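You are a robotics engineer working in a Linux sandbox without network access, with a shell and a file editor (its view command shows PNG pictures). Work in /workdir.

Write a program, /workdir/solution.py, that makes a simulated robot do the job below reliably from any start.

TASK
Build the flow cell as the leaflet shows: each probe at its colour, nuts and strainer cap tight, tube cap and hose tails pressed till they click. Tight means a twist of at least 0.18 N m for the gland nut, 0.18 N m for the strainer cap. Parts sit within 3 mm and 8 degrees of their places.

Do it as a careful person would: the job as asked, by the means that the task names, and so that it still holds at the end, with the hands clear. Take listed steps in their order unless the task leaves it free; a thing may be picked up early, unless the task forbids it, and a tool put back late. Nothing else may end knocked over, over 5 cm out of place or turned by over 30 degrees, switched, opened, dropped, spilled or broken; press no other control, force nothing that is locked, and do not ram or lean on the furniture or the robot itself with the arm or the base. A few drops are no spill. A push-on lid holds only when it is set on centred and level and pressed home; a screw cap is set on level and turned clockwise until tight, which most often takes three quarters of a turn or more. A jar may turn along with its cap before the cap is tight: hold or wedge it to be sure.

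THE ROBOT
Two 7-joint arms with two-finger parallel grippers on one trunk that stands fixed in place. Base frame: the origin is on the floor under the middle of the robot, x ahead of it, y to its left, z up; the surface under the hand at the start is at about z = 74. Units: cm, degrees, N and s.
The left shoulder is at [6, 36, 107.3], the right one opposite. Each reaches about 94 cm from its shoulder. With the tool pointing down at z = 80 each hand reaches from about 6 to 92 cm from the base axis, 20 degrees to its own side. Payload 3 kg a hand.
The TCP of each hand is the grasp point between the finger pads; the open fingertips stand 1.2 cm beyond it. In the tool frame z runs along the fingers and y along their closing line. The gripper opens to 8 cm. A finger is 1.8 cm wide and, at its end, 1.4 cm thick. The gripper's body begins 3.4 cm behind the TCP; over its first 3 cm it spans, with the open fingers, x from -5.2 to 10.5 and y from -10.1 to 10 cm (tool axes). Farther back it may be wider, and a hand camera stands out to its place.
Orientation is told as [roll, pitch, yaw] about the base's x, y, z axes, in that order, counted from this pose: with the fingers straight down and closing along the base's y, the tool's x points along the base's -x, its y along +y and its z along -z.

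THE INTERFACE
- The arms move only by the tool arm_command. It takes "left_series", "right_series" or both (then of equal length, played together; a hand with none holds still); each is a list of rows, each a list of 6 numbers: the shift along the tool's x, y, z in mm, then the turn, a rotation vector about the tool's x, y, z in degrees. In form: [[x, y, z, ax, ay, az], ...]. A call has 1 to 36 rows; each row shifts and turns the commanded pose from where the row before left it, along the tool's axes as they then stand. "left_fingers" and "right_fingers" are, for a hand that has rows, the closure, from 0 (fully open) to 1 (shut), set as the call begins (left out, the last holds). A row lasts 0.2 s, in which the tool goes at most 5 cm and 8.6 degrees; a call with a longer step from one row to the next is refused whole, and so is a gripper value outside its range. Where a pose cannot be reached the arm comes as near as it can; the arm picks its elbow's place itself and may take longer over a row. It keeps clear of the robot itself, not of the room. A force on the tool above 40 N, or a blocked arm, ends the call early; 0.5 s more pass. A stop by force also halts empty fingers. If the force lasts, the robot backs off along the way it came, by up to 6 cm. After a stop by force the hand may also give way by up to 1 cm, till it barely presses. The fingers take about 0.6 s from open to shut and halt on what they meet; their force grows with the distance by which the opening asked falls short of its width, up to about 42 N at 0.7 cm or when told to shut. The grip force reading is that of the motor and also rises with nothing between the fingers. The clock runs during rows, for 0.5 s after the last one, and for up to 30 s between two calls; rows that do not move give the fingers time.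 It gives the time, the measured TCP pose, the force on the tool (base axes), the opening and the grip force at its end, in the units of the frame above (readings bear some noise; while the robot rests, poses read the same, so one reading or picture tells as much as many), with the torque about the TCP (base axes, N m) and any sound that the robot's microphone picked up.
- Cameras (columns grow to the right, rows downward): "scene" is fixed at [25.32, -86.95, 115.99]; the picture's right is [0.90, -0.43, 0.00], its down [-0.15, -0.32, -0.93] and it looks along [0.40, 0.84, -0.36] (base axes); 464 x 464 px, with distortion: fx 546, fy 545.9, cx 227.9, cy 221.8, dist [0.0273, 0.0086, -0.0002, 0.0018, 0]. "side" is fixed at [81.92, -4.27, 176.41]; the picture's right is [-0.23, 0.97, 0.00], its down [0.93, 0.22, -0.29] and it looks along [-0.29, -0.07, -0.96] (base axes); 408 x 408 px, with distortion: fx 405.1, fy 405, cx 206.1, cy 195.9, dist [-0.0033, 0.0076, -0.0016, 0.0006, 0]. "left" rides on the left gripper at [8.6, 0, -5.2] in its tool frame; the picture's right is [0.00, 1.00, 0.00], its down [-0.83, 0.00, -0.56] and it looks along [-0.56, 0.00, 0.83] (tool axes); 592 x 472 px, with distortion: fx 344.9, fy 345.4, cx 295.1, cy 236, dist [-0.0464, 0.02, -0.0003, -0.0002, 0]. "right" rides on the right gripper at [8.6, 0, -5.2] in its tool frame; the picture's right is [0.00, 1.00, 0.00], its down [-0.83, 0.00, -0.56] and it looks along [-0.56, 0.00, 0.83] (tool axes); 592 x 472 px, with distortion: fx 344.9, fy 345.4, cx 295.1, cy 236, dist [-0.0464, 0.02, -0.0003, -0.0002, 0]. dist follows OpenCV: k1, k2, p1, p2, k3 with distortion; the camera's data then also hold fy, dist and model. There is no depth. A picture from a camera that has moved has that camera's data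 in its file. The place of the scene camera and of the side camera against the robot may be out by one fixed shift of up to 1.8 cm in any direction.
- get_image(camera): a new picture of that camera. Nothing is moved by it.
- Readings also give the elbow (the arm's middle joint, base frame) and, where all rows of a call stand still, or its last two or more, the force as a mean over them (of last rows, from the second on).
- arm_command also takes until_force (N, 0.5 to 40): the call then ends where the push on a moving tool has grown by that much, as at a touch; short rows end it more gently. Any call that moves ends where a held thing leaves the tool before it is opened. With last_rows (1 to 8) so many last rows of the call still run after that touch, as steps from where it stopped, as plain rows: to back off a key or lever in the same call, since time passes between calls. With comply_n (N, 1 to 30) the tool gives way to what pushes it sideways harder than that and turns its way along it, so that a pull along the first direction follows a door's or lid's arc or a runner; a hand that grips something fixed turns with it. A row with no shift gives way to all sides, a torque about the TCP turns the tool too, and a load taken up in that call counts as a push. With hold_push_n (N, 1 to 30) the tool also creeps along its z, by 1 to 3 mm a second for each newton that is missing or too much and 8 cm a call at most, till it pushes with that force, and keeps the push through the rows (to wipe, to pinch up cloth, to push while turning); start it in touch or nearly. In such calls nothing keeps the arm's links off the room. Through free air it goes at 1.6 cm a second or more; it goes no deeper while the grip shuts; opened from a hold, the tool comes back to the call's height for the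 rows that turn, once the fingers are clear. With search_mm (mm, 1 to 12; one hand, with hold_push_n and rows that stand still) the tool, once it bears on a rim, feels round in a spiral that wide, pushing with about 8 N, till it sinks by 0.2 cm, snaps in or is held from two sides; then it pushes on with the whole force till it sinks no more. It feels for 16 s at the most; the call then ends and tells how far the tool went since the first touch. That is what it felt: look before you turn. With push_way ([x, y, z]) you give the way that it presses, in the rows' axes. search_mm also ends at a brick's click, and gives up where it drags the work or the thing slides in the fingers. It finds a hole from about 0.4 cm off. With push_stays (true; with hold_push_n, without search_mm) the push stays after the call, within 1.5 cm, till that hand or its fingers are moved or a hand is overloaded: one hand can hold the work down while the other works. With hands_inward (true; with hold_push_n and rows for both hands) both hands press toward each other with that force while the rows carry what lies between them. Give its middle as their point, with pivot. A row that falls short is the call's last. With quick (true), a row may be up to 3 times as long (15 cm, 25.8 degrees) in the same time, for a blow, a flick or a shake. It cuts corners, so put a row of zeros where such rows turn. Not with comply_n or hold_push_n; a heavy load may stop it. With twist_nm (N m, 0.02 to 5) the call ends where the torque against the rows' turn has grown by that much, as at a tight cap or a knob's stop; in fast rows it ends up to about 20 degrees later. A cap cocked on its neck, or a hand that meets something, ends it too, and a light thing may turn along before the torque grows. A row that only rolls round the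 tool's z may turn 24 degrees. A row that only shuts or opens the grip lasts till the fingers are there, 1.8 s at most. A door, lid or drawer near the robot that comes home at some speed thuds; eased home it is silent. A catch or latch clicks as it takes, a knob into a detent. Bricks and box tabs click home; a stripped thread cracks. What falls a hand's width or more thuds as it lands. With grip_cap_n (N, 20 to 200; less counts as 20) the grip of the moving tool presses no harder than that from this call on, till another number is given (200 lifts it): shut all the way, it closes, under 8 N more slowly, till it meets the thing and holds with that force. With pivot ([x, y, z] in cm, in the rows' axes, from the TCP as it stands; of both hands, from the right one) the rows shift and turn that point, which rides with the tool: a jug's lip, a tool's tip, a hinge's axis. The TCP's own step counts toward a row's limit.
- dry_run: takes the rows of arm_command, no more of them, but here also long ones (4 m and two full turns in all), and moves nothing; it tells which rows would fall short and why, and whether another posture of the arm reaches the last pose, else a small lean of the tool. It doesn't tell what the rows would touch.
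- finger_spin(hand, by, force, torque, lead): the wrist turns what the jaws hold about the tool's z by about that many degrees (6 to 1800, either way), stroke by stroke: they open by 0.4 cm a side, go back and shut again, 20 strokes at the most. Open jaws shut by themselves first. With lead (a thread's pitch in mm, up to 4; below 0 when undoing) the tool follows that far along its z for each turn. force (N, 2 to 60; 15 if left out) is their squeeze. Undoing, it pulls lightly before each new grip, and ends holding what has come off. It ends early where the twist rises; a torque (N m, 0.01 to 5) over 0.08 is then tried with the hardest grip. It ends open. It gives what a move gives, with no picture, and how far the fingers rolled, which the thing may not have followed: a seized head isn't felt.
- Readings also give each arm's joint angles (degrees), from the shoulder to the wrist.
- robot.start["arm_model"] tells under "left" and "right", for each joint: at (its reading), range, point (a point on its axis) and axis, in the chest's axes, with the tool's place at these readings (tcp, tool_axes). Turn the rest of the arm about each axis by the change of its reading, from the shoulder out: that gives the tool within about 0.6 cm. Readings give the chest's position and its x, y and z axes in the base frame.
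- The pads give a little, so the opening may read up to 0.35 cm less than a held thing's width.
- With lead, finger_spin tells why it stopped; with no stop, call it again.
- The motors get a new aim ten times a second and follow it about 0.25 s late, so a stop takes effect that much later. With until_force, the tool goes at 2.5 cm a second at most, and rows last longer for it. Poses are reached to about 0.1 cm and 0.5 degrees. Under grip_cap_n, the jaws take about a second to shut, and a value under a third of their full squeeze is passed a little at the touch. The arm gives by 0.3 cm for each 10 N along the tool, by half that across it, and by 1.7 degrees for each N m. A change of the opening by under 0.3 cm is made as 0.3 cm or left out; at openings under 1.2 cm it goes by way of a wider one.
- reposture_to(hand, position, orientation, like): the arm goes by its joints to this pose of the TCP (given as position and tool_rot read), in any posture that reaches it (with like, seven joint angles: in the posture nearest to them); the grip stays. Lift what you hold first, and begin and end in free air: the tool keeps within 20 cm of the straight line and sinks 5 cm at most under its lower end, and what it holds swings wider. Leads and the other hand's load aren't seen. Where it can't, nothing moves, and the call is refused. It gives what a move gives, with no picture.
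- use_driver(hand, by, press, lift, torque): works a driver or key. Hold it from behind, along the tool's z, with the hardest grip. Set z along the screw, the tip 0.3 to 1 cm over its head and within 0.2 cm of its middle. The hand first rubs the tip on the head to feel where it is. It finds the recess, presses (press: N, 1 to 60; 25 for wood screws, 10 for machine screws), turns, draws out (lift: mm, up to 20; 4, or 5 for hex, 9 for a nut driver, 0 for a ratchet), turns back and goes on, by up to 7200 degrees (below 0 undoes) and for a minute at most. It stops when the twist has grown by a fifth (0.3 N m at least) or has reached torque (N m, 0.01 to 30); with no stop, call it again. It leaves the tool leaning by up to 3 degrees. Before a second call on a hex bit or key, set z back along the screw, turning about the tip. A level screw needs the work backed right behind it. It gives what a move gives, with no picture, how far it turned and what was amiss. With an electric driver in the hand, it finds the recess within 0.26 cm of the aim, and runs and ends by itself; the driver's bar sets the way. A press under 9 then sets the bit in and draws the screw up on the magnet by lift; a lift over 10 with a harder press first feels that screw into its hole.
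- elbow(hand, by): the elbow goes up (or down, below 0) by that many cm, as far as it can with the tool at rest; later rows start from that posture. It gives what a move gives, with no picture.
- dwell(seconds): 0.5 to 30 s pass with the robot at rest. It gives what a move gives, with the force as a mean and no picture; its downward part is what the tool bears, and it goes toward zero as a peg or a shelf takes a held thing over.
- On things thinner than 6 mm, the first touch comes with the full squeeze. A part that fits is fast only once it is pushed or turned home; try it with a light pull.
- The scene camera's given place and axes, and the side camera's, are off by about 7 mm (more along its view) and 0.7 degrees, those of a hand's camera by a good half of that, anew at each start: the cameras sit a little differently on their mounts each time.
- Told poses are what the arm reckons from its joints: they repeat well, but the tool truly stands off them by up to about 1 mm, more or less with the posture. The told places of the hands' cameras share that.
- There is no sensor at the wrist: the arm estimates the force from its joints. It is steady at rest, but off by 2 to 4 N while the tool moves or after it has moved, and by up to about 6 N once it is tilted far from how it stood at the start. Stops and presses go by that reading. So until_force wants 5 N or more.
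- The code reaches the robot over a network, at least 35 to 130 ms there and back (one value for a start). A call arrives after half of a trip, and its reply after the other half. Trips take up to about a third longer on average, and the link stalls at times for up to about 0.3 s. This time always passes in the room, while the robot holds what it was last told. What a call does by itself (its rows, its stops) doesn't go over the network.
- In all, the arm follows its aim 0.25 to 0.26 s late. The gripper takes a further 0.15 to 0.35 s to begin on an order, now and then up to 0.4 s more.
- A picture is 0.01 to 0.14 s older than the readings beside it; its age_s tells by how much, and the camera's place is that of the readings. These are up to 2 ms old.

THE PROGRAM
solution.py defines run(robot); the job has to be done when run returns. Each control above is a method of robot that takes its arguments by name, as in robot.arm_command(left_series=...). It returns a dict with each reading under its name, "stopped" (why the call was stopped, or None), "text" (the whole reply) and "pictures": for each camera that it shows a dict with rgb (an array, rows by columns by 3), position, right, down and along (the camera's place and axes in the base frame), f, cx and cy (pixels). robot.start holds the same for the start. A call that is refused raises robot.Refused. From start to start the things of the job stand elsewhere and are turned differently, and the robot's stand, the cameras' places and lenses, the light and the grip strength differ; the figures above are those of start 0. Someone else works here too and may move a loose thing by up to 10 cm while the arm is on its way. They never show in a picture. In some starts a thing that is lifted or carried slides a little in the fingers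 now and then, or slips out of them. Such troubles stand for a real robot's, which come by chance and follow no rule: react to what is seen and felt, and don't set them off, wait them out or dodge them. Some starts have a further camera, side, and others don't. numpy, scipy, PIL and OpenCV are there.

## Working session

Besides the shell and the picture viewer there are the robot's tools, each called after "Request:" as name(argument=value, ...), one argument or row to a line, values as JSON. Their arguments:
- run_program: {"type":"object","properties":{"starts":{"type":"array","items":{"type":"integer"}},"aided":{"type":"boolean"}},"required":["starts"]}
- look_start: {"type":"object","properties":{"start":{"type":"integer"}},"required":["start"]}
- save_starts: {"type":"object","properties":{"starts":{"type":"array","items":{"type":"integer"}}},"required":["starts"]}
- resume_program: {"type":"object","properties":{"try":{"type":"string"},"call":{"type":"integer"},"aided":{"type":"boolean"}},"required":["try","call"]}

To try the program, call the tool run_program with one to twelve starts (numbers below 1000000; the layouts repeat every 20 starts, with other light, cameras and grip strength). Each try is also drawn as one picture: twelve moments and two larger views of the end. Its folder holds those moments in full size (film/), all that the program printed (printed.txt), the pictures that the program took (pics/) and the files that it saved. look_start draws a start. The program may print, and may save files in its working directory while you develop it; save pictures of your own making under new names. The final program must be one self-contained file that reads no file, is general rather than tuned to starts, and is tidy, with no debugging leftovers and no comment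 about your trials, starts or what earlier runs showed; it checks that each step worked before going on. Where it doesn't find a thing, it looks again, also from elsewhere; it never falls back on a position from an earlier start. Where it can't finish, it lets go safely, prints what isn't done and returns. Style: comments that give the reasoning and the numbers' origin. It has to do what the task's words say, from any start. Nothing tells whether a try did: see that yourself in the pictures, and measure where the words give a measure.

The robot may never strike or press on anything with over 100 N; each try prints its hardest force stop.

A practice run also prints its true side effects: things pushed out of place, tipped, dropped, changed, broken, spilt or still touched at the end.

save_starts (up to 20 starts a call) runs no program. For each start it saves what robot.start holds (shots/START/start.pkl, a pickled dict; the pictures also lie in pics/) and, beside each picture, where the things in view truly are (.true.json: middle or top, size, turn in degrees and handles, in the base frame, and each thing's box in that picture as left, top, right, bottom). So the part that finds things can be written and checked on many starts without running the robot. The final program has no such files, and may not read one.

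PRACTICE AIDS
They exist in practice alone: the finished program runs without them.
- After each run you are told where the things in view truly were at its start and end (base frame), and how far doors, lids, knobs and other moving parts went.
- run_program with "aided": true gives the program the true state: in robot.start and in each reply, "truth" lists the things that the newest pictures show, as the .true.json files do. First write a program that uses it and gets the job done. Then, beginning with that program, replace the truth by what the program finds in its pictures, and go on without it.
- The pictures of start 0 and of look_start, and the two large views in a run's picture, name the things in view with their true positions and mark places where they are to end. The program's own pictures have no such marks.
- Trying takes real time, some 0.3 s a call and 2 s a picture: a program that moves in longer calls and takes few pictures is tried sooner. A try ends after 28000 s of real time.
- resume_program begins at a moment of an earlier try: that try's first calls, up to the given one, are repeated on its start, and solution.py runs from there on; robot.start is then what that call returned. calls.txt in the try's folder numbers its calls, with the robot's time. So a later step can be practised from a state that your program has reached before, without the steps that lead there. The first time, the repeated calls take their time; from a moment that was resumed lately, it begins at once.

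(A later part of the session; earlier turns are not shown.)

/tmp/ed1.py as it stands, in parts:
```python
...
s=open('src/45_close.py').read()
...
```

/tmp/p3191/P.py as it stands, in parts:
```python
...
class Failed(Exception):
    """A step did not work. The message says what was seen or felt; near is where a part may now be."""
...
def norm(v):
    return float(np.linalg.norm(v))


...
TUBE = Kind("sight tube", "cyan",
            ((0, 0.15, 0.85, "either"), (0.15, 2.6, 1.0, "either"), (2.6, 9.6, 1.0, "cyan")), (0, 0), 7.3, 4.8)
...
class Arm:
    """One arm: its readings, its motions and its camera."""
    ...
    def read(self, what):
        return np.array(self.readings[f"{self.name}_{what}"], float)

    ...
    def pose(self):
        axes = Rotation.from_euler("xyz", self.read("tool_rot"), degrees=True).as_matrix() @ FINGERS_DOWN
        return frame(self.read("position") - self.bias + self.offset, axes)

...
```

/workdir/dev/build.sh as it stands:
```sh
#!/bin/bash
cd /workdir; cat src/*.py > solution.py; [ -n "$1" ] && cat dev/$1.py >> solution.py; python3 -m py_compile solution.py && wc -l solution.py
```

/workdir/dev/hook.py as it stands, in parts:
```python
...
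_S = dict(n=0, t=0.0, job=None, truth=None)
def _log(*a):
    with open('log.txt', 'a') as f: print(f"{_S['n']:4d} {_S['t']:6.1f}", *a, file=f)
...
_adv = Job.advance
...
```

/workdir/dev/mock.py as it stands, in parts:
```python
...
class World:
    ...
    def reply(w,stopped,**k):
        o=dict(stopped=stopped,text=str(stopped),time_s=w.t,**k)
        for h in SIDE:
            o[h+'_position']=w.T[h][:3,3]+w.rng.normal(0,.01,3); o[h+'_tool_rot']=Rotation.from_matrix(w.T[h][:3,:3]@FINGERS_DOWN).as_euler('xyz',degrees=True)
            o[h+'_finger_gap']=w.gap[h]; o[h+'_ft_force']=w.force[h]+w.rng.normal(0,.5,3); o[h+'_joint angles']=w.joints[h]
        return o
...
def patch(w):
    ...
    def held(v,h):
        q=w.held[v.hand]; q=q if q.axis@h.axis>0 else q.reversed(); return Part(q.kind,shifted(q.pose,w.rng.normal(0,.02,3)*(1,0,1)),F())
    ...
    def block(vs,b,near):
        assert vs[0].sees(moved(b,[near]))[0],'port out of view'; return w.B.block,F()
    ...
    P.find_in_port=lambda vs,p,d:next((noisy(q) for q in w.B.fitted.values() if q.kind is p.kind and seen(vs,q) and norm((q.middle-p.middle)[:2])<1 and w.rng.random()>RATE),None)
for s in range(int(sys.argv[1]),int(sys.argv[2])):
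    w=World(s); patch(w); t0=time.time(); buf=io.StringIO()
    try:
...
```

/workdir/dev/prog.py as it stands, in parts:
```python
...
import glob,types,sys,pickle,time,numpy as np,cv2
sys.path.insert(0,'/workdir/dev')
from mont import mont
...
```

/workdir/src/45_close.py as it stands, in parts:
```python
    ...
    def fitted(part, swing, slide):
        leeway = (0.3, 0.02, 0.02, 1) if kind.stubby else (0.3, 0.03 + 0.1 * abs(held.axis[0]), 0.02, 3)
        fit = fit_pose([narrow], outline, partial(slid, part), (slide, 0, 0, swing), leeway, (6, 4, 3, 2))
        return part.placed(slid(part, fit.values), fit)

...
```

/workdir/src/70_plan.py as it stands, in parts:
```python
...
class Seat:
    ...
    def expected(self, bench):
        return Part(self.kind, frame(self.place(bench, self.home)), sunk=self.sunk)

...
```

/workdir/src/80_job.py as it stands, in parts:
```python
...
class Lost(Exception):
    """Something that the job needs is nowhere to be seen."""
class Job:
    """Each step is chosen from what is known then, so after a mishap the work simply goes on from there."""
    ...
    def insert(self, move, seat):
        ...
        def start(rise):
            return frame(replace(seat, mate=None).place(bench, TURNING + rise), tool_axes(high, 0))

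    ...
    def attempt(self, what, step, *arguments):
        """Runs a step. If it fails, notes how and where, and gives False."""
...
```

```bash
cd /workdir && cat > dev/stress.py <<'EOF'
# ---- dev only: injected drops
_rng = None; _drops = {}
_send = Arm.send
def _send2(s, rows, gap=None, **o):
    name = s.held.kind.name.replace('blue ', '').replace('red ', '').replace('yellow ', '') if s.held else None
    if name in _drops and 'until_force' not in o and 'twist_nm' not in o and s.held.fit is not None or name in _drops and _drops[name][0] == 'lift' and 'twist_nm' not in o and 'until_force' not in o:
        phase, u, skip = _drops[name]
        d = s.aim[:3, 3] - s.pose[:3, 3]; job = _S['job']
        near = norm((s.aim[:3, 3] - job.bench.block[:3, 3])[:2]) < 16 and s.aim[2, 3] < 97
        now = 'transit' if norm(d[:2]) > 8 and near else 'lift' if d[2] > 5 and norm(d[:2]) < 2 else 'descent' if d[2] < -3 and norm(d[:2]) < 2 and near else None
        if now == phase and not all(a.held for a in job.arms):
            _drops[name] = (phase, u, skip - 1)
            if skip == 0:
                del _drops[name]
                moving = [r for r in rows if any(r)]; k = max(0, int(u * len(moving)) - 1); held, s.held = s.held, None
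                if k: _send(s, moving[:k])
                _send(s, moving[k:k + 2], gap=s.gap + 1.0); _send(s, [[0] * 6] * 2, gap=0)
                s.aim = s.pose; _log('## DROP', held.kind.name, phase, round(u, 2), s.aim[:3, 3]); print('## DROP', held.kind.name, phase, s.aim[:3, 3].round(1))
                raise Failed(f"the {held.kind.name} slipped out of the {s.name} hand", near=s.aim[:3, 3])
    return _send(s, rows, gap, **o)
Arm.send = _send2
_run3 = run
def run(robot):
    global _rng
    _rng = np.random.default_rng(int(abs(np.array(robot.start['pictures']['scene']['rgb'], float).sum())))
    for name in _rng.choice(['seal', 'probe', 'nut', 'screen', 'strainer cap', 'sight tube', 'float', 'tube cap', 'hose tail'], 5, replace=False):
        _drops[str(name)] = (str(_rng.choice(['lift', 'transit', 'descent'], p=[.15, .6, .25])), _rng.uniform(.45, 1), int(_rng.integers(3 if name in ('seal', 'probe', 'nut') else 2 if name == 'hose tail' else 1)))
    _log('drops', _drops); _run3(robot)
def _adv3(s, seat):
    if _S['t'] > 1900: raise Lost('dev time limit')
    _S.setdefault('t0', {}).setdefault(seat, _S['t'])
    try:
        if _S['t'] - _S['t0'][seat] > 330: raise Lost('seat time limit')
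        return _adv(s, seat)
    except Lost as e:
        print('## GIVEN UP', seat, e); _log('## GIVEN UP', seat, e)
        for a in s.arms:
            if a.held: s.attempt('x', s.put_down, a)
        s.bench.fitted[seat] = seat.expected(s.bench); seat.done = True
        for q in s.seats:
            if q.mate is seat and seat.kind is TUBE: q.done = True; s.bench.fitted[q] = q.expected(s.bench)
Job.advance = _adv3
EOF
cat dev/hook.py dev/stress.py > dev/hookstress.py; dev/build.sh hookstress; rm -rf src_016; cp -r src src_016
cat > /tmp/mockstress.py <<'EOF'
import re,sys
src=open('/workdir/dev/mock.py').read()
src=src.replace("for s in range(int(sys.argv[1])","exec(open('/workdir/dev/hookstress.py').read().replace('_pk.dump(','(lambda *a:0)(').replace(\"open(f\\\"look{_S['n']:04d}.pk\\\", 'wb')\",'0').replace(\"'log.txt'\",\"'/tmp/log.txt'\"),P.__dict__)\nfor s in range(int(sys.argv[1])").replace("w=World(s); patch(w);","w=World(s); w.start['pictures']={'scene':{'rgb':[s]}}; P._S['t']=0; patch(w);")
sys.path.insert(0,'/workdir/dev'); exec(src)
EOF
python3 /tmp/mockstress.py 20 23 0 0 v
```

```text
2358 solution.py
obstacles())
    ~~~~~~~~~~~~^^^^^^^^^^^^^^^^^^^^^^^^^^^^^^^^^^^^^^^^^^^^^
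  File "/tmp/p3217/P.py", line 2213, in attempt
    step(*arguments)
    ~~~~^^^^^^^^^^^^
  File "/tmp/p3217/P.py", line 1329, in park
    self.travel(self.home, prisms)
    ~~~~~~~~~~~^^^^^^^^^^^^^^^^^^^
  File "/tmp/p3217/P.py", line 1319, in travel
    return self.go(*way[1:-1], goal, **options)
           ~~~~~~~^^^^^^^^^^^^^^^^^^^^^^^^^^^^^
  File "/tmp/p3217/P.py", line 1284, in go
    stopped = self.follow(poses, **options)
  File "/tmp/p3217/P.py", line 1280, in follow
    return self.send(rows + [[0] * 6] * still, **options)
           ~~~~~~~~~^^^^^^^^^^^^^^^^^^^^^^^^^^^^^^^^^^^^^
  File "<string>", line 81, in _send2
  File "/tmp/p3217/P.py", line 1259, in send
    reply = self.robot.arm_command(**{f"{self.name}_series": series}, **options)
  File "<string>", line 32, in call
KeyError: 'left_ft_torque'

0 BAD ['the seal at probe port 1', 'the seal at probe port 2', 'the seal at probe port 3', 'the blue probe at probe port 1', 'the yellow probe at probe port 2', 'the red probe at probe port 3', 'the nut at probe port 1', 'the nut at probe port 2', 'the nut at probe port 3', 'the screen at the strainer port', 'the strainer cap at the strainer port', 'the sight tube at the sight port', 'the float at the sight port', 'the tube cap at the sight port', 'the hose tail at the in port', 'the hose tail at the out port'] 0 [] sim 5s cpu 0s pics 0 msgs 1 {} sim 5s calls 2 cpu 1s
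   1x Stopping: 'right_ft_torque'.
obstacles())
    ~~~~~~~~~~~~^^^^^^^^^^^^^^^^^^^^^^^^^^^^^^^^^^^^^^^^^^^^^
  File "/tmp/p3217/P.py", line 2213, in attempt
    step(*arguments)
    ~~~~^^^^^^^^^^^^
  File "/tmp/p3217/P.py", line 1329, in park
    self.travel(self.home, prisms)
    ~~~~~~~~~~~^^^^^^^^^^^^^^^^^^^
  File "/tmp/p3217/P.py", line 1319, in travel
    return self.go(*way[1:-1], goal, **options)
           ~~~~~~~^^^^^^^^^^^^^^^^^^^^^^^^^^^^^
  File "/tmp/p3217/P.py", line 1284, in go
    stopped = self.follow(poses, **options)
  File "/tmp/p3217/P.py", line 1280, in follow
    return self.send(rows + [[0] * 6] * still, **options)
           ~~~~~~~~~^^^^^^^^^^^^^^^^^^^^^^^^^^^^^^^^^^^^^
  File "<string>", line 81, in _send2
  File "/tmp/p3217/P.py", line 1259, in send
    reply = self.robot.arm_command(**{f"{self.name}_series": series}, **options)
  File "<string>", line 32, in call
KeyError: 'left_ft_torque'

1 BAD ['the seal at probe port 1', 'the seal at probe port 2', 'the seal at probe port 3', 'the blue probe at probe port 1', 'the yellow probe at probe port 2', 'the red probe at probe port 3', 'the nut at probe port 1', 'the nut at probe port 2', 'the nut at probe port 3', 'the screen at the strainer port', 'the strainer cap at the strainer port', 'the sight tube at the sight port', 'the float at the sight port', 'the tube cap at the sight port', 'the hose tail at the in port', 'the hose tail at the out port'] 0 [] sim 5s cpu 0s pics 0 msgs 1 {} sim 5s calls 4 cpu 1s
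   1x Stopping: 'right_ft_torque'.
obstacles())
    ~~~~~~~~~~~~^^^^^^^^^^^^^^^^^^^^^^^^^^^^^^^^^^^^^^^^^^^^^
  File "/tmp/p3217/P.py", line 2213, in attempt
    step(*arguments)
    ~~~~^^^^^^^^^^^^
  File "/tmp/p3217/P.py", line 1329, in park
    self.travel(self.home, prisms)
    ~~~~~~~~~~~^^^^^^^^^^^^^^^^^^^
  File "/tmp/p3217/P.py", line 1319, in travel
    return self.go(*way[1:-1], goal, **options)
           ~~~~~~~^^^^^^^^^^^^^^^^^^^^^^^^^^^^^
  File "/tmp/p3217/P.py", line 1284, in go
    stopped = self.follow(poses, **options)
  File "/tmp/p3217/P.py", line 1280, in follow
    return self.send(rows + [[0] * 6] * still, **options)
           ~~~~~~~~~^^^^^^^^^^^^^^^^^^^^^^^^^^^^^^^^^^^^^
  File "<string>", line 81, in _send2
  File "/tmp/p3217/P.py", line 1259, in send
    reply = self.robot.arm_command(**{f"{self.name}_series": series}, **options)
  File "<string>", line 32, in call
KeyError: 'left_ft_torque'

2 BAD ['the seal at probe port 1', 'the seal at probe port 2', 'the seal at probe port 3', 'the blue probe at probe port 1', 'the yellow probe at probe port 2', 'the red probe at probe port 3', 'the nut at probe port 1', 'the nut at probe port 2', 'the nut at probe port 3', 'the screen at the strainer port', 'the strainer cap at the strainer port', 'the sight tube at the sight port', 'the float at the sight port', 'the tube cap at the sight port', 'the hose tail at the in port', 'the hose tail at the out port'] 0 [] sim 5s cpu 0s pics 0 msgs 1 {} sim 5s calls 6 cpu 1s
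   1x Stopping: 'right_ft_torque'.
```

```bash
cd /workdir && sed -i "s/o\[h+'_finger_gap'\]=w.gap\[h\];/o[h+'_finger_gap']=w.gap[h]; o[h+'_ft_torque']=[0,0,0]; o[h+'_finger_force']=0;/" dev/mock.py && python3 /tmp/mockstress.py 20 23 0 0 v 2>&1 | cut -c1-200 | tail -50
```

```text
0 OK sim 853s cpu 40s pics 134 msgs 11 {} sim 853s calls 611 cpu 40s
   1x ## DROP yellow probe transit [ 62.  -12.2  94.3]
   1x At the yellow probe at probe port 2: the yellow probe slipped out of the left hand
   1x ## DROP screen descent [ 73.1 -15.4  87.3]
   1x At the screen at the strainer port: the screen slipped out of the right hand
   1x ## DROP strainer cap lift [ 64.4 -34.1  90.6]
   1x At the strainer cap at the strainer port: the strainer cap slipped out of the right hand
   1x ## DROP float lift [ 62.7 -41.9  83.2]
   1x At the float at the sight port: the float slipped out of the right hand
   1x ## DROP hose tail transit [52.8 -7.  94.1]
   1x At the hose tail at the out port: the hose tail slipped out of the left hand
   1x The flow cell is built.
1 OK sim 793s cpu 30s pics 129 msgs 9 {} sim 793s calls 1196 cpu 70s
   1x ## DROP red probe transit [66.3 13.3 94.3]
   1x At the red probe at probe port 3: the red probe slipped out of the left hand
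   1x ## DROP nut lift [62.4 32.8 90. ]
   1x At the nut at probe port 3: the nut slipped out of the left hand
   1x ## DROP strainer cap descent [62.6 -8.3 87. ]
   1x At the strainer cap at the strainer port: the strainer cap slipped out of the right hand
   1x ## DROP hose tail descent [72.1 14.4 83.7]
   1x At the hose tail at the out port: the hose tail slipped out of the left hand
   1x The flow cell is built.
2 OK sim 790s cpu 25s pics 133 msgs 11 {} sim 790s calls 1789 cpu 94s
   1x ## DROP yellow probe transit [59.1 -3.  94.3]
   1x At the yellow probe at probe port 2: the yellow probe slipped out of the left hand
   1x ## DROP nut transit [62.6 -0.2 90.4]
   1x At the nut at probe port 1: the nut slipped out of the left hand
   1x ## DROP screen transit [69.4 -8.4 92.7]
   1x At the screen at the strainer port: the screen slipped out of the right hand
   1x ## DROP strainer cap descent [69.3 -8.5 87. ]
   1x At the strainer cap at the strainer port: the strainer cap slipped out of the right hand
   1x ## DROP hose tail descent [70.1 -3.5 83.6]
   1x At the hose tail at the in port: the hose tail slipped out of the left hand
   1x The flow cell is built.
```

Request:
run_program(
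  starts=[124,125,127,129,140,141,146,152],
  aided=true,
)

```text
start 124: the program ran to its end; ended at 1719 s after 910 calls; force stops 0; side effects: fc float on the floor; picture: runs/016_start124/film.png
truly, at the start (base frame, cm): flow cell block middle [66.2, -5.9, 76.9], turned -89.0 degrees; probe seal middle [54.7, 10.1, 74.8], turned 148.0 degrees; acidity probe middle [73.1, 23.0, 78.9], turned -90.0 degrees; probe seal middle [75.0, 8.3, 74.8], turned 172.0 degrees; oxygen probe middle [73.1, 16.0, 78.9], turned -90.0 degrees; probe seal middle [74.0, 26.3, 75.3], turned -172.0 degrees; conductivity probe middle [73.1, 30.0, 78.9], turned -90.0 degrees; strainer screen middle [60.5, -47.0, 77.2], turned -140.0 degrees; sight tube middle [70.8, -38.7, 79.3], turned -95.0 degrees; meter float middle [57.6, -32.3, 75.4], turned -163.0 degrees; gland nut middle [66.5, 30.0, 75.8], turned -90.0 degrees; gland nut middle [66.5, 23.0, 75.8], turned -90.0 degrees; gland nut middle [65.2, 13.2, 75.8], turned -113.0 degrees; strainer cap middle [62.3, -31.3, 76.1], turned -176.0 degrees; tube cap middle [66.0, -38.9, 75.2], turned -82.0 degrees; hose tail middle [56.7, -23.8, 74.9], turned 176.0 degrees
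truly, at the end (base frame, cm): flow cell block middle [66.2, -5.9, 76.9], turned -89.0 degrees; probe seal middle [67.0, 0.0, 79.9], turned 112.0 degrees; acidity probe middle [67.0, 0.0, 80.9], turned -103.0 degrees; probe seal middle [67.1, -5.9, 79.9], turned -91.0 degrees; oxygen probe middle [67.2, -5.9, 80.9], turned -113.0 degrees; probe seal middle [67.3, -11.9, 79.9], turned 113.0 degrees; conductivity probe middle [82.8, -13.6, 75.0], turned -153.0 degrees; strainer screen middle [66.9, 6.1, 78.5], turned 165.0 degrees; sight tube middle [67.4, -17.9, 80.6], turned -79.0 degrees; meter float middle [31.1, -22.2, 0.6], turned 84.0 degrees; gland nut middle [67.3, -11.9, 80.2], turned -128.0 degrees; gland nut middle [67.2, -5.9, 80.2], turned -171.0 degrees; gland nut middle [67.0, 0.1, 80.2], turned -145.0 degrees; strainer cap middle [66.9, 6.1, 80.0], turned 68.0 degrees; tube cap middle [67.4, -17.9, 85.2], turned -70.0 degrees; hose tail middle [61.9, 6.0, 78.2], turned -1.0 degrees
## DROP red probe transit [67.8 -8.1 94.2]
At the red probe at probe port 3: the red probe slipped out of the left hand
At the red probe at probe port 3: there is no room to take the red probe
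At the red probe at probe port 3: there is no room to take the red probe
At the red probe at probe port 3: there is no room to take the red probe
At the red probe at probe port 3: there is no room to take the red probe
At the red probe at probe port 3: there is no room to take the red probe
At the red probe at probe port 3: there is no room to take the red probe
At the red probe at probe port 3: there is no room to take the red probe
At the red probe at probe port 3: there is no room to take the red probe
At the red probe at probe port 3: there is no room to take the red probe
At the red probe at probe port 3: there is no room to take the red probe
At the red probe at probe port 3: there is no room to take the red probe
At the red probe at probe port 3: there is no room to take the red probe
At the red probe at probe port 3: there is no room to take the red probe
At the red probe at probe port 3: there is no room to take the red probe
At the red probe at probe port 3: there is no room to take the red probe
At the red probe at probe port 3: there is no room to take the red probe
At the red probe at probe port 3: there is no room to take the red probe
At the red probe at probe port 3: there is no room to take the red probe
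At the red probe at probe port 3: there is no room to take the red probe
## GIVEN UP the red probe at probe port 3 seat time limit
## DROP screen transit [65.4 -6.2 92.4]
At the screen at the strainer port: the screen slipped out of the right hand
## DROP strainer cap transit [66.4  2.  90.7]
At the strainer cap at the strainer port: the strainer cap slipped out of the right hand
At the float at the sight port: the float slipped out of the right hand
## GIVEN UP the float at the sight port no float is to be seen on the bench
## DROP tube cap transit [ 66.9 -25.   89.2]
At the tube cap at the sight port: the tube cap slipped out of the right hand
At the hose tail at the out port: the fingers shut to 0.0 cm, but the hose tail is 1.0 wide
At the hose tail at the out port: the fingers shut to 0.0 cm, but the hose tail is 1.0 wide
## DROP hose tail transit [ 62.2 -14.6  92.8]
At the hose tail at the out port: the hose tail slipped out of the left hand
The flow cell is built.
sim 1719s calls 910 cpu 223s

start 125: the program ran to its end; ended at 1583 s after 755 calls; force stops 1, the hardest at 40 N; side effects: fc bowl on the floor; picture: runs/016_start125/film.png
truly, at the start (base frame, cm): flow cell block middle [57.0, -4.6, 76.9], turned 32.0 degrees; probe seal middle [50.0, 24.2, 74.8], turned 25.0 degrees; acidity probe middle [68.1, 28.0, 78.9], turned -90.0 degrees; probe seal middle [73.2, 27.8, 74.8], turned 40.0 degrees; oxygen probe middle [68.1, 21.0, 78.9], turned -90.0 degrees; probe seal middle [73.2, 15.9, 74.8], turned -91.0 degrees; conductivity probe middle [68.1, 35.0, 78.9], turned -90.0 degrees; strainer screen middle [66.5, -40.5, 77.2], turned -137.0 degrees; sight tube middle [65.6, -32.2, 79.3], turned -88.0 degrees; meter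 float middle [60.6, -43.4, 75.4], turned 179.0 degrees; gland nut middle [53.5, 43.3, 75.3], turned -46.0 degrees; gland nut middle [61.5, 30.0, 75.8], turned -172.0 degrees; gland nut middle [63.6, 21.3, 75.8], turned 134.0 degrees; strainer cap middle [59.8, -24.6, 76.1], turned -129.0 degrees; tube cap middle [59.1, -36.0, 75.2], turned -88.0 degrees; hose tail middle [52.1, -22.8, 75.4], turned -57.0 degrees
truly, at the end (base frame, cm): flow cell block middle [57.0, -4.6, 76.9], turned 32.0 degrees; probe seal middle [56.5, -3.8, 79.9], turned 125.0 degrees; acidity probe middle [51.4, -7.0, 80.9], turned -121.0 degrees; probe seal middle [61.5, -0.6, 79.9], turned -179.0 degrees; oxygen probe middle [56.5, -3.8, 80.9], turned -121.0 degrees; probe seal middle [51.5, -7.0, 79.9], turned -146.0 degrees; conductivity probe middle [61.5, -0.6, 80.9], turned -132.0 degrees; strainer screen middle [57.4, -18.9, 74.9], turned 109.0 degrees; sight tube middle [66.6, 2.7, 80.6], turned -49.0 degrees; meter float middle [66.7, 2.8, 79.3], turned -149.0 degrees; gland nut middle [56.5, -3.8, 80.2], turned -109.0 degrees; gland nut middle [51.4, -7.0, 80.2], turned 138.0 degrees; gland nut middle [61.5, -0.6, 80.2], turned 52.0 degrees; strainer cap middle [-20.4, 52.4, 1.7], turned 39.0 degrees; tube cap middle [66.6, 2.7, 85.2], turned -152.0 degrees; hose tail middle [69.3, -1.6, 78.2], turned -72.0 degrees
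At the seal at probe port 2: the seal slipped out of the left hand
## DROP seal transit [66.8 12.3 89.5]
At the seal at probe port 3: the seal slipped out of the left hand
## DROP nut lift [63.6 21.1 85.8]
At the nut at probe port 1: the nut slipped out of the left hand
## DROP screen transit [ 48.6 -13.8  92.7]
At the screen at the strainer port: the screen slipped out of the right hand
At the screen at the strainer port: the screen is no longer where it was
At the screen at the strainer port: there is no room to take the screen
At the screen at the strainer port: the screen is no longer where it was
At the screen at the strainer port: the screen is no longer where it was
At the screen at the strainer port: the fingers shut to 0.0 cm, but the screen is 1.8 wide
## GIVEN UP the screen at the strainer port seat time limit
## DROP strainer cap descent [ 46.2 -10.4  87. ]
At the strainer cap at the strainer port: the strainer cap slipped out of the right hand
## GIVEN UP the strainer cap at the strainer port no strainer cap is to be seen on the bench
## DROP tube cap transit [65.  -5.2 89.4]
At the tube cap at the sight port: the tube cap slipped out of the right hand
The flow cell is built.
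sim 1582s calls 755 cpu 744s

start 127: the program ran to its end; ended at 1248 s after 496 calls; force stops 0; side effects: none; picture: runs/016_start127/film.png
truly, at the start (base frame, cm): flow cell block middle [59.9, 6.8, 76.9], turned 170.0 degrees; probe seal middle [50.2, 25.6, 75.3], turned 158.0 degrees; acidity probe middle [66.3, 32.3, 78.9], turned -94.0 degrees; probe seal middle [73.3, 38.9, 74.8], turned 41.0 degrees; oxygen probe middle [65.8, 25.4, 78.9], turned -94.0 degrees; probe seal middle [55.6, 34.7, 75.3], turned -36.0 degrees; conductivity probe middle [66.9, 39.3, 78.9], turned -94.0 degrees; strainer screen middle [54.0, -26.4, 77.2], turned 103.0 degrees; sight tube middle [69.8, -24.0, 79.3], turned -94.0 degrees; meter float middle [63.8, -14.0, 75.4], turned -168.0 degrees; gland nut middle [60.3, 39.8, 75.8], turned -94.0 degrees; gland nut middle [59.7, 32.9, 75.8], turned -94.0 degrees; gland nut middle [60.7, 24.6, 75.8], turned 12.0 degrees; strainer cap middle [68.3, -18.8, 76.1], turned -52.0 degrees; tube cap middle [60.8, -26.5, 75.2], turned 179.0 degrees; hose tail middle [49.0, -16.0, 74.9], turned 164.0 degrees
truly, at the end (base frame, cm): flow cell block middle [59.9, 6.8, 76.9], turned 170.0 degrees; probe seal middle [65.7, 4.7, 79.9], turned 143.0 degrees; acidity probe middle [65.7, 4.8, 80.9], turned -119.0 degrees; probe seal middle [53.9, 6.8, 79.9], turned 144.0 degrees; oxygen probe middle [59.8, 5.8, 80.9], turned -110.0 degrees; probe seal middle [59.8, 5.8, 79.9], turned -60.0 degrees; conductivity probe middle [53.9, 6.8, 80.9], turned -126.0 degrees; strainer screen middle [71.5, 3.8, 78.5], turned 137.0 degrees; sight tube middle [69.8, -24.0, 79.3], turned -93.0 degrees; meter float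 middle [63.8, -14.0, 75.4], turned -168.0 degrees; gland nut middle [53.8, 6.8, 80.2], turned -110.0 degrees; gland nut middle [59.7, 5.8, 80.2], turned -133.0 degrees; gland nut middle [65.6, 4.8, 80.2], turned -23.0 degrees; strainer cap middle [71.6, 3.8, 80.0], turned -123.0 degrees; tube cap middle [60.8, -26.5, 75.2], turned 179.0 degrees; hose tail middle [49.0, -16.0, 74.9], turned 164.0 degrees
At the nut at probe port 1: the nut is no longer where it was
## DROP screen descent [71.5  3.9 87.2]
At the screen at the strainer port: the screen slipped out of the left hand
At the screen at the strainer port: there is no room to take the screen
At the screen at the strainer port: the screen is no longer where it was
At the screen at the strainer port: there is no room to take the screen
At the screen at the strainer port: there is no room to take the screen
At the screen at the strainer port: there is no room to take the screen
At the screen at the strainer port: the screen is no longer where it was
## DROP sight tube lift [ 69.6 -24.1  91.6]
At the screen at the strainer port: the sight tube slipped out of the right hand
At the screen at the strainer port: the screen is no longer where it was
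## GIVEN UP the screen at the strainer port seat time limit
Stopping: generator raised StopIteration.
Not done: the sight tube at the sight port; the float at the sight port; the tube cap at the sight port; the hose tail at the in port; the hose tail at the out port
sim 1248s calls 496 cpu 701s

start 129: the program ran to its end; ended at 1805 s after 848 calls; force stops 1, the hardest at 41 N; side effects: none; picture: runs/016_start129/film.png
truly, at the start (base frame, cm): flow cell block middle [58.0, 7.6, 76.9], turned 50.0 degrees; probe seal middle [61.7, 25.0, 74.8], turned -96.0 degrees; acidity probe middle [68.1, 38.0, 78.9], turned -90.0 degrees; probe seal middle [73.4, 26.7, 74.8], turned 72.0 degrees; oxygen probe middle [68.1, 31.0, 78.9], turned -90.0 degrees; probe seal middle [55.8, 37.3, 75.3], turned 146.0 degrees; conductivity probe middle [68.1, 45.0, 78.9], turned -90.0 degrees; strainer screen middle [61.4, -16.4, 77.2], turned 28.0 degrees; sight tube middle [70.0, -24.5, 79.3], turned -81.0 degrees; meter float middle [64.8, -26.4, 75.4], turned 178.0 degrees; gland nut middle [63.8, 43.1, 75.8], turned 86.0 degrees; gland nut middle [63.6, 36.0, 75.8], turned -155.0 degrees; gland nut middle [61.5, 31.0, 75.8], turned -90.0 degrees; strainer cap middle [60.4, -21.1, 76.1], turned -161.0 degrees; tube cap middle [65.1, -30.8, 75.2], turned 40.0 degrees; hose tail middle [53.7, -18.3, 75.4], turned 26.0 degrees
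truly, at the end (base frame, cm): flow cell block middle [58.0, 7.6, 76.9], turned 50.0 degrees; probe seal middle [61.1, 12.8, 79.9], turned -52.0 degrees; acidity probe middle [53.4, 3.7, 80.9], turned -139.0 degrees; probe seal middle [57.2, 8.3, 79.9], turned 33.0 degrees; oxygen probe middle [57.3, 8.3, 80.9], turned -113.0 degrees; probe seal middle [53.4, 3.7, 79.9], turned 101.0 degrees; conductivity probe middle [61.1, 12.8, 80.9], turned -163.0 degrees; strainer screen middle [71.8, -45.0, 74.9], turned 105.0 degrees; sight tube middle [65.0, 17.5, 80.6], turned -37.0 degrees; meter float middle [64.9, -26.4, 75.4], turned 178.0 degrees; gland nut middle [53.3, 3.7, 80.2], turned 27.0 degrees; gland nut middle [61.1, 12.9, 80.2], turned 174.0 degrees; gland nut middle [57.2, 8.3, 80.2], turned -91.0 degrees; strainer cap middle [49.4, -0.9, 80.0], turned -154.0 degrees; tube cap middle [65.2, 15.1, 79.4], turned -7.0 degrees; hose tail middle [53.2, -4.1, 78.2], turned 164.0 degrees
be slipped out of the left hand
## DROP screen lift [ 61.5 -16.5  88.4]
At the screen at the strainer port: the screen slipped out of the left hand
At the screen at the strainer port: the screen is no longer where it was
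At the screen at the strainer port: the screen is no longer where it was
At the screen at the strainer port: the screen is no longer where it was
At the screen at the strainer port: there is no room to take the screen
At the screen at the strainer port: the screen is no longer where it was
At the screen at the strainer port: the screen is no longer where it was
At the screen at the strainer port: the screen is no longer where it was
## GIVEN UP the screen at the strainer port seat time limit
## DROP strainer cap lift [ 60.4 -21.2  88.6]
At the strainer cap at the strainer port: the strainer cap slipped out of the right hand
## DROP sight tube descent [65.1 17.3 89.8]
At the sight tube at the sight port: the sight tube slipped out of the right hand
At the sight tube at the sight port: the fingers shut to 0.0 cm, but the sight tube is 2.0 wide
At the sight tube at the sight port: the fingers shut to 0.0 cm, but the sight tube is 2.0 wide
At the sight tube at the sight port: the fingers shut to 0.0 cm, but the sight tube is 2.0 wide
## GIVEN UP the sight tube at the sight port seat time limit
At the tube cap at the sight port: it did not click
At the tube cap at the sight port: it is not to be seen in its place
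## DROP tube cap transit [65.1 17.3 89.5]
At the tube cap at the sight port: the tube cap slipped out of the right hand
At the tube cap at the sight port: the tube cap is no longer where it was
At the tube cap at the sight port: the tube cap is no longer where it was
At the tube cap at the sight port: the fingers shut to 0.0 cm, but the tube cap is 2.7 wide
At the tube cap at the sight port: the tube cap is no longer where it was
At the tube cap at the sight port: the tube cap is no longer where it was
At the tube cap at the sight port: the tube cap is no longer where it was
At the tube cap at the sight port: the tube cap is no longer where it was
At the tube cap at the sight port: the tube cap cannot be taken from this side
At the tube cap at the sight port: there is no room to take the tube cap
At the tube cap at the sight port: there is no room to take the tube cap
## GIVEN UP the tube cap at the sight port seat time limit
Stopping: generator raised StopIteration.
Not done: the hose tail at the out port
sim 1805s calls 848 cpu 594s

start 140: the program ran to its end; ended at 643 s after 290 calls; force stops 0; side effects: none; picture: runs/016_start140/film.png
truly, at the start (base frame, cm): flow cell block middle [61.1, -15.4, 76.9], turned -176.0 degrees; probe seal middle [73.4, 14.3, 74.8], turned -16.0 degrees; acidity probe middle [68.1, 23.0, 78.9], turned -90.0 degrees; probe seal middle [73.3, 20.2, 74.8], turned -6.0 degrees; oxygen probe middle [68.1, 16.0, 78.9], turned -90.0 degrees; probe seal middle [50.1, 14.3, 74.8], turned -169.0 degrees; conductivity probe middle [68.1, 30.0, 78.9], turned -90.0 degrees; strainer screen middle [56.8, -46.7, 77.2], turned -89.0 degrees; sight tube middle [70.0, -39.7, 79.3], turned -100.0 degrees; meter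 float middle [62.7, -41.8, 75.4], turned 70.0 degrees; gland nut middle [53.4, 24.8, 75.8], turned -176.0 degrees; gland nut middle [61.5, 23.0, 75.8], turned -90.0 degrees; gland nut middle [61.5, 16.0, 75.8], turned -90.0 degrees; strainer cap middle [64.4, -34.1, 76.1], turned -100.0 degrees; tube cap middle [66.7, -47.7, 75.2], turned 179.0 degrees; hose tail middle [57.5, -27.5, 75.4], turned -160.0 degrees
truly, at the end (base frame, cm): flow cell block middle [61.1, -15.4, 76.9], turned -176.0 degrees; probe seal middle [61.1, -16.4, 79.9], turned -83.0 degrees; acidity probe middle [67.2, -15.9, 80.9], turned 93.0 degrees; probe seal middle [67.2, -16.0, 79.9], turned 108.0 degrees; oxygen probe middle [68.1, 16.0, 78.9], turned -90.0 degrees; probe seal middle [52.0, -13.7, 76.2], turned 164.0 degrees; conductivity probe middle [68.1, 30.0, 78.9], turned -90.0 degrees; strainer screen middle [56.8, -46.7, 77.2], turned -89.0 degrees; sight tube middle [70.0, -39.7, 79.3], turned -100.0 degrees; meter float middle [62.7, -41.8, 75.4], turned 70.0 degrees; gland nut middle [53.4, 24.8, 75.8], turned -176.0 degrees; gland nut middle [61.5, 23.0, 75.8], turned -90.0 degrees; gland nut middle [61.5, 16.0, 75.8], turned -90.0 degrees; strainer cap middle [64.4, -34.1, 76.1], turned -100.0 degrees; tube cap middle [66.7, -47.7, 75.2], turned 179.0 degrees; hose tail middle [63.2, 0.0, 74.9], turned -179.0 degrees
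At the seal at probe port 1: the seal slipped out of the right hand
At the seal at probe port 3: the seal slipped out of the right hand
At the seal at probe port 3: the seal is no longer where it was
## DROP seal transit [ 52.4 -14.3  89.1]
At the seal at probe port 3: the seal slipped out of the left hand
At the seal at probe port 3: there is no room to take the seal
At the seal at probe port 3: there is no room to take the seal
At the seal at probe port 3: there is no room to take the seal
At the seal at probe port 3: there is no room to take the seal
At the seal at probe port 3: there is no room to take the seal
At the seal at probe port 3: there is no room to take the seal
At the seal at probe port 3: there is no room to take the seal
At the seal at probe port 3: there is no room to take the seal
At the seal at probe port 3: there is no room to take the seal
At the seal at probe port 3: there is no room to take the seal
At the seal at probe port 3: there is no room to take the seal
At the seal at probe port 3: there is no room to take the seal
## GIVEN UP the seal at probe port 3 seat time limit
At the blue probe at probe port 1: the blue probe slipped out of the left hand
Stopping: generator raised StopIteration.
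Not done: the yellow probe at probe port 2; the red probe at probe port 3; the nut at probe port 1; the nut at probe port 2; the nut at probe port 3; the screen at the strainer port; the strainer cap at the strainer port; the sight tube at the sight port; the float at the sight port; the tube cap at the sight port; the hose tail at the in port; the hose tail at the out port
sim 643s calls 290 cpu 191s

start 141: the program ran to its end; ended at 1637 s after 823 calls; force stops 0; side effects: none; picture: runs/016_start141/film.png
truly, at the start (base frame, cm): flow cell block middle [65.9, 3.2, 76.9], turned 79.0 degrees; probe seal middle [49.2, 45.9, 74.8], turned 51.0 degrees; acidity probe middle [69.0, 33.1, 78.9], turned -87.0 degrees; probe seal middle [53.3, 37.7, 75.3], turned -150.0 degrees; oxygen probe middle [69.4, 26.1, 78.9], turned -87.0 degrees; probe seal middle [56.2, 25.4, 75.3], turned -87.0 degrees; conductivity probe middle [68.6, 40.1, 78.9], turned -87.0 degrees; strainer screen middle [72.1, -31.5, 77.2], turned 103.0 degrees; sight tube middle [70.5, -26.6, 79.3], turned -86.0 degrees; meter float middle [62.4, -35.7, 75.4], turned -177.0 degrees; gland nut middle [59.0, 41.5, 75.8], turned 98.0 degrees; gland nut middle [62.4, 32.7, 75.8], turned -87.0 degrees; gland nut middle [61.0, 25.0, 75.8], turned 78.0 degrees; strainer cap middle [60.7, -19.5, 76.1], turned 167.0 degrees; tube cap middle [60.1, -27.5, 75.2], turned -174.0 degrees; hose tail middle [55.3, -16.8, 75.5], turned -133.0 degrees
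truly, at the end (base frame, cm): flow cell block middle [65.9, 3.2, 76.9], turned 79.0 degrees; probe seal middle [66.0, 9.3, 79.9], turned 31.0 degrees; acidity probe middle [63.8, -2.5, 80.9], turned -129.0 degrees; probe seal middle [64.9, 3.4, 79.9], turned -104.0 degrees; oxygen probe middle [64.9, 3.4, 80.9], turned -102.0 degrees; probe seal middle [63.8, -2.5, 79.9], turned -119.0 degrees; conductivity probe middle [66.0, 9.3, 80.9], turned -9.0 degrees; strainer screen middle [66.1, -12.4, 76.3], turned -45.0 degrees; sight tube middle [67.1, 15.2, 80.6], turned -63.0 degrees; gland nut middle [63.8, -2.5, 80.2], turned 28.0 degrees; gland nut middle [66.0, 9.3, 80.2], turned -127.0 degrees; gland nut middle [64.9, 3.4, 80.2], turned 43.0 degrees; strainer cap middle [62.6, -8.4, 80.0], turned 147.0 degrees; tube cap middle [67.1, 15.2, 85.2], turned -159.0 degrees; hose tail middle [67.6, -9.3, 78.2], turned 124.0 degrees; hose tail middle [76.2, -4.1, 74.9], turned 172.0 degrees
## DROP seal transit [59.6 18.7 89.3]
At the seal at probe port 2: the seal slipped out of the left hand
## DROP red probe transit [66.2 13.1 94.3]
At the red probe at probe port 3: the red probe slipped out of the left hand
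## DROP screen transit [62.5 -8.4 92.3]
At the screen at the strainer port: the screen slipped out of the right hand
## DROP strainer cap transit [62.6 -8.4 90.6]
At the strainer cap at the strainer port: the strainer cap slipped out of the left hand
At the strainer cap at the strainer port: the strainer cap is no longer where it was
At the strainer cap at the strainer port: the left hand was stopped on its way (stopped in row 3 (left hand): the force on the tool changed by as much as was asked; the commanded pose now lies on the row's line, as far along as the tool got)
## DROP hose tail transit [66.8 -8.2 92.2]
At the hose tail at the in port: the hose tail slipped out of the left hand
At the hose tail at the out port: there is no room to take the hose tail
At the hose tail at the out port: there is no room to take the hose tail
At the hose tail at the out port: there is no room to take the hose tail
At the hose tail at the out port: there is no room to take the hose tail
At the hose tail at the out port: there is no room to take the hose tail
At the hose tail at the out port: there is no room to take the hose tail
At the hose tail at the out port: there is no room to take the hose tail
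At the hose tail at the out port: there is no room to take the hose tail
At the hose tail at the out port: there is no room to take the hose tail
At the hose tail at the out port: there is no room to take the hose tail
At the hose tail at the out port: there is no room to take the hose tail
At the hose tail at the out port: there is no room to take the hose tail
At the hose tail at the out port: there is no room to take the hose tail
At the hose tail at the out port: there is no room to take the hose tail
At the hose tail at the out port: there is no room to take the hose tail
At the hose tail at the out port: there is no room to take the hose tail
At the hose tail at the out port: there is no room to take the hose tail
At the hose tail at the out port: there is no room to take the hose tail
At the hose tail at the out port: there is no room to take the hose tail
At the hose tail at the out port: there is no room to take the hose tail
## GIVEN UP the hose tail at the out port seat time limit
The flow cell is built.
sim 1637s calls 823 cpu 223s

start 146: the program ran to its end; ended at 919 s after 553 calls; force stops 0; side effects: none; picture: runs/016_start146/film.png
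truly, at the start (base frame, cm): flow cell block middle [70.4, 3.0, 76.9], turned -90.0 degrees; probe seal middle [61.7, 23.7, 75.3], turned 125.0 degrees; acidity probe middle [73.1, 33.0, 78.9], turned -90.0 degrees; probe seal middle [59.5, 46.4, 74.8], turned 20.0 degrees; oxygen probe middle [73.1, 26.0, 78.9], turned -90.0 degrees; probe seal middle [61.9, 19.6, 74.8], turned -88.0 degrees; conductivity probe middle [73.1, 40.0, 78.9], turned -90.0 degrees; strainer screen middle [57.4, -16.4, 77.2], turned -46.0 degrees; sight tube middle [73.1, -27.0, 79.3], turned -90.0 degrees; meter float middle [73.2, -33.2, 75.4], turned 161.0 degrees; gland nut middle [66.5, 40.0, 75.8], turned -90.0 degrees; gland nut middle [68.8, 33.0, 75.8], turned -94.0 degrees; gland nut middle [66.5, 26.0, 75.8], turned -90.0 degrees; strainer cap middle [70.7, -20.4, 76.1], turned -105.0 degrees; tube cap middle [65.9, -27.0, 75.2], turned 84.0 degrees; hose tail middle [59.9, -20.0, 76.7], turned -90.0 degrees
truly, at the end (base frame, cm): flow cell block middle [70.3, 3.0, 76.9], turned -90.0 degrees; probe seal middle [71.4, 9.0, 79.9], turned 109.0 degrees; acidity probe middle [71.4, 9.0, 80.9], turned -114.0 degrees; probe seal middle [71.3, 3.0, 79.9], turned 64.0 degrees; oxygen probe middle [71.3, 3.0, 80.9], turned -104.0 degrees; probe seal middle [71.4, -3.0, 79.9], turned -101.0 degrees; conductivity probe middle [71.4, -3.0, 80.9], turned -121.0 degrees; strainer screen middle [71.3, 15.0, 78.5], turned -29.0 degrees; sight tube middle [71.4, -9.0, 80.6], turned -38.0 degrees; meter float middle [71.3, -8.9, 79.3], turned -138.0 degrees; gland nut middle [71.3, 9.0, 80.2], turned -139.0 degrees; gland nut middle [71.4, -3.0, 80.2], turned -138.0 degrees; gland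 nut middle [71.3, 3.0, 80.2], turned -126.0 degrees; strainer cap middle [71.3, 15.0, 80.0], turned -128.0 degrees; tube cap middle [71.4, -9.0, 85.2], turned 113.0 degrees; hose tail middle [66.3, 15.0, 78.2], turned -65.0 degrees
## DROP seal lift [62.  19.7 87. ]
At the seal at probe port 2: the seal slipped out of the left hand
## DROP sight tube lift [ 73.  -27.   91.7]
At the sight tube at the sight port: the sight tube slipped out of the right hand
## DROP hose tail transit [64.4 -4.4 94.8]
At the hose tail at the out port: the hose tail slipped out of the left hand
The flow cell is built.
sim 919s calls 553 cpu 108s

start 152: the program ran to its end; ended at 1502 s after 679 calls; force stops 0; side effects: none; picture: runs/016_start152/film.png
truly, at the start (base frame, cm): flow cell block middle [67.7, -6.7, 76.9], turned -93.0 degrees; probe seal middle [73.1, 20.9, 74.8], turned -116.0 degrees; acidity probe middle [68.1, 23.0, 78.9], turned -90.0 degrees; probe seal middle [50.1, 32.6, 74.8], turned -98.0 degrees; oxygen probe middle [68.1, 16.0, 78.9], turned -90.0 degrees; probe seal middle [73.3, 12.8, 74.8], turned -126.0 degrees; conductivity probe middle [68.1, 30.0, 78.9], turned -90.0 degrees; strainer screen middle [66.6, -32.3, 77.2], turned 27.0 degrees; sight tube middle [67.6, -36.5, 79.3], turned -94.0 degrees; meter float middle [55.7, -46.4, 75.4], turned -165.0 degrees; gland nut middle [64.1, 27.8, 75.8], turned 2.0 degrees; gland nut middle [61.5, 23.0, 75.8], turned -90.0 degrees; gland nut middle [57.8, 15.4, 75.8], turned -15.0 degrees; strainer cap middle [58.9, -32.5, 76.1], turned -95.0 degrees; tube cap middle [65.6, -42.6, 75.2], turned 130.0 degrees; hose tail middle [49.6, -29.0, 74.9], turned 176.0 degrees
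truly, at the end (base frame, cm): flow cell block middle [66.9, -6.6, 76.9], turned -90.0 degrees; probe seal middle [67.9, -12.6, 79.9], turned 6.0 degrees; acidity probe middle [68.0, -0.7, 80.9], turned -103.0 degrees; probe seal middle [67.9, -0.7, 79.9], turned -141.0 degrees; oxygen probe middle [67.9, -6.7, 80.9], turned -112.0 degrees; probe seal middle [67.9, -6.7, 79.9], turned 79.0 degrees; conductivity probe middle [67.9, -12.6, 80.9], turned -111.0 degrees; strainer screen middle [67.9, 5.4, 78.5], turned 91.0 degrees; sight tube middle [68.0, -18.6, 80.6], turned -81.0 degrees; meter float middle [55.7, -46.4, 75.4], turned -165.0 degrees; gland nut middle [68.0, -12.6, 80.2], turned 148.0 degrees; gland nut middle [67.9, -6.6, 80.2], turned -95.0 degrees; gland nut middle [67.9, -0.6, 80.2], turned -33.0 degrees; strainer cap middle [67.9, 5.4, 80.0], turned 177.0 degrees; tube cap middle [65.6, -42.6, 75.2], turned 130.0 degrees; hose tail middle [49.6, -29.0, 74.9], turned 176.0 degrees
## DROP nut transit [67.1 -0.4 90.5]
At the nut at probe port 3: the nut slipped out of the left hand
## DROP strainer cap transit [66.1 -6.  90.6]
At the strainer cap at the strainer port: the strainer cap slipped out of the right hand
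At the strainer cap at the strainer port: the strainer cap is no longer where it was
At the strainer cap at the strainer port: it sticks 0.4 cm short of its seat
At the strainer cap at the strainer port: the strainer cap slipped out of the left hand
At the strainer cap at the strainer port: only 10% of the block's edges are where they were
## DROP sight tube descent [ 67.8 -18.6  89.7]
At the sight tube at the sight port: the sight tube slipped out of the right hand
At the sight tube at the sight port: the sight tube is no longer where it was
At the sight tube at the sight port: the sight tube is no longer where it was
At the sight tube at the sight port: the fingers shut to 0.0 cm, but the sight tube is 2.0 wide
At the sight tube at the sight port: the sight tube is no longer where it was
## GIVEN UP the sight tube at the sight port seat time limit
## DROP hose tail descent [62.9  5.5 83.5]
At the hose tail at the in port: the hose tail slipped out of the left hand
At the hose tail at the in port: the fingers shut to 1.6 cm, but the hose tail is 4.4 wide
At the hose tail at the in port: the hose tail is no longer where it was
Stopping: generator raised StopIteration.
Not done: the hose tail at the out port
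sim 1502s calls 679 cpu 341s
```

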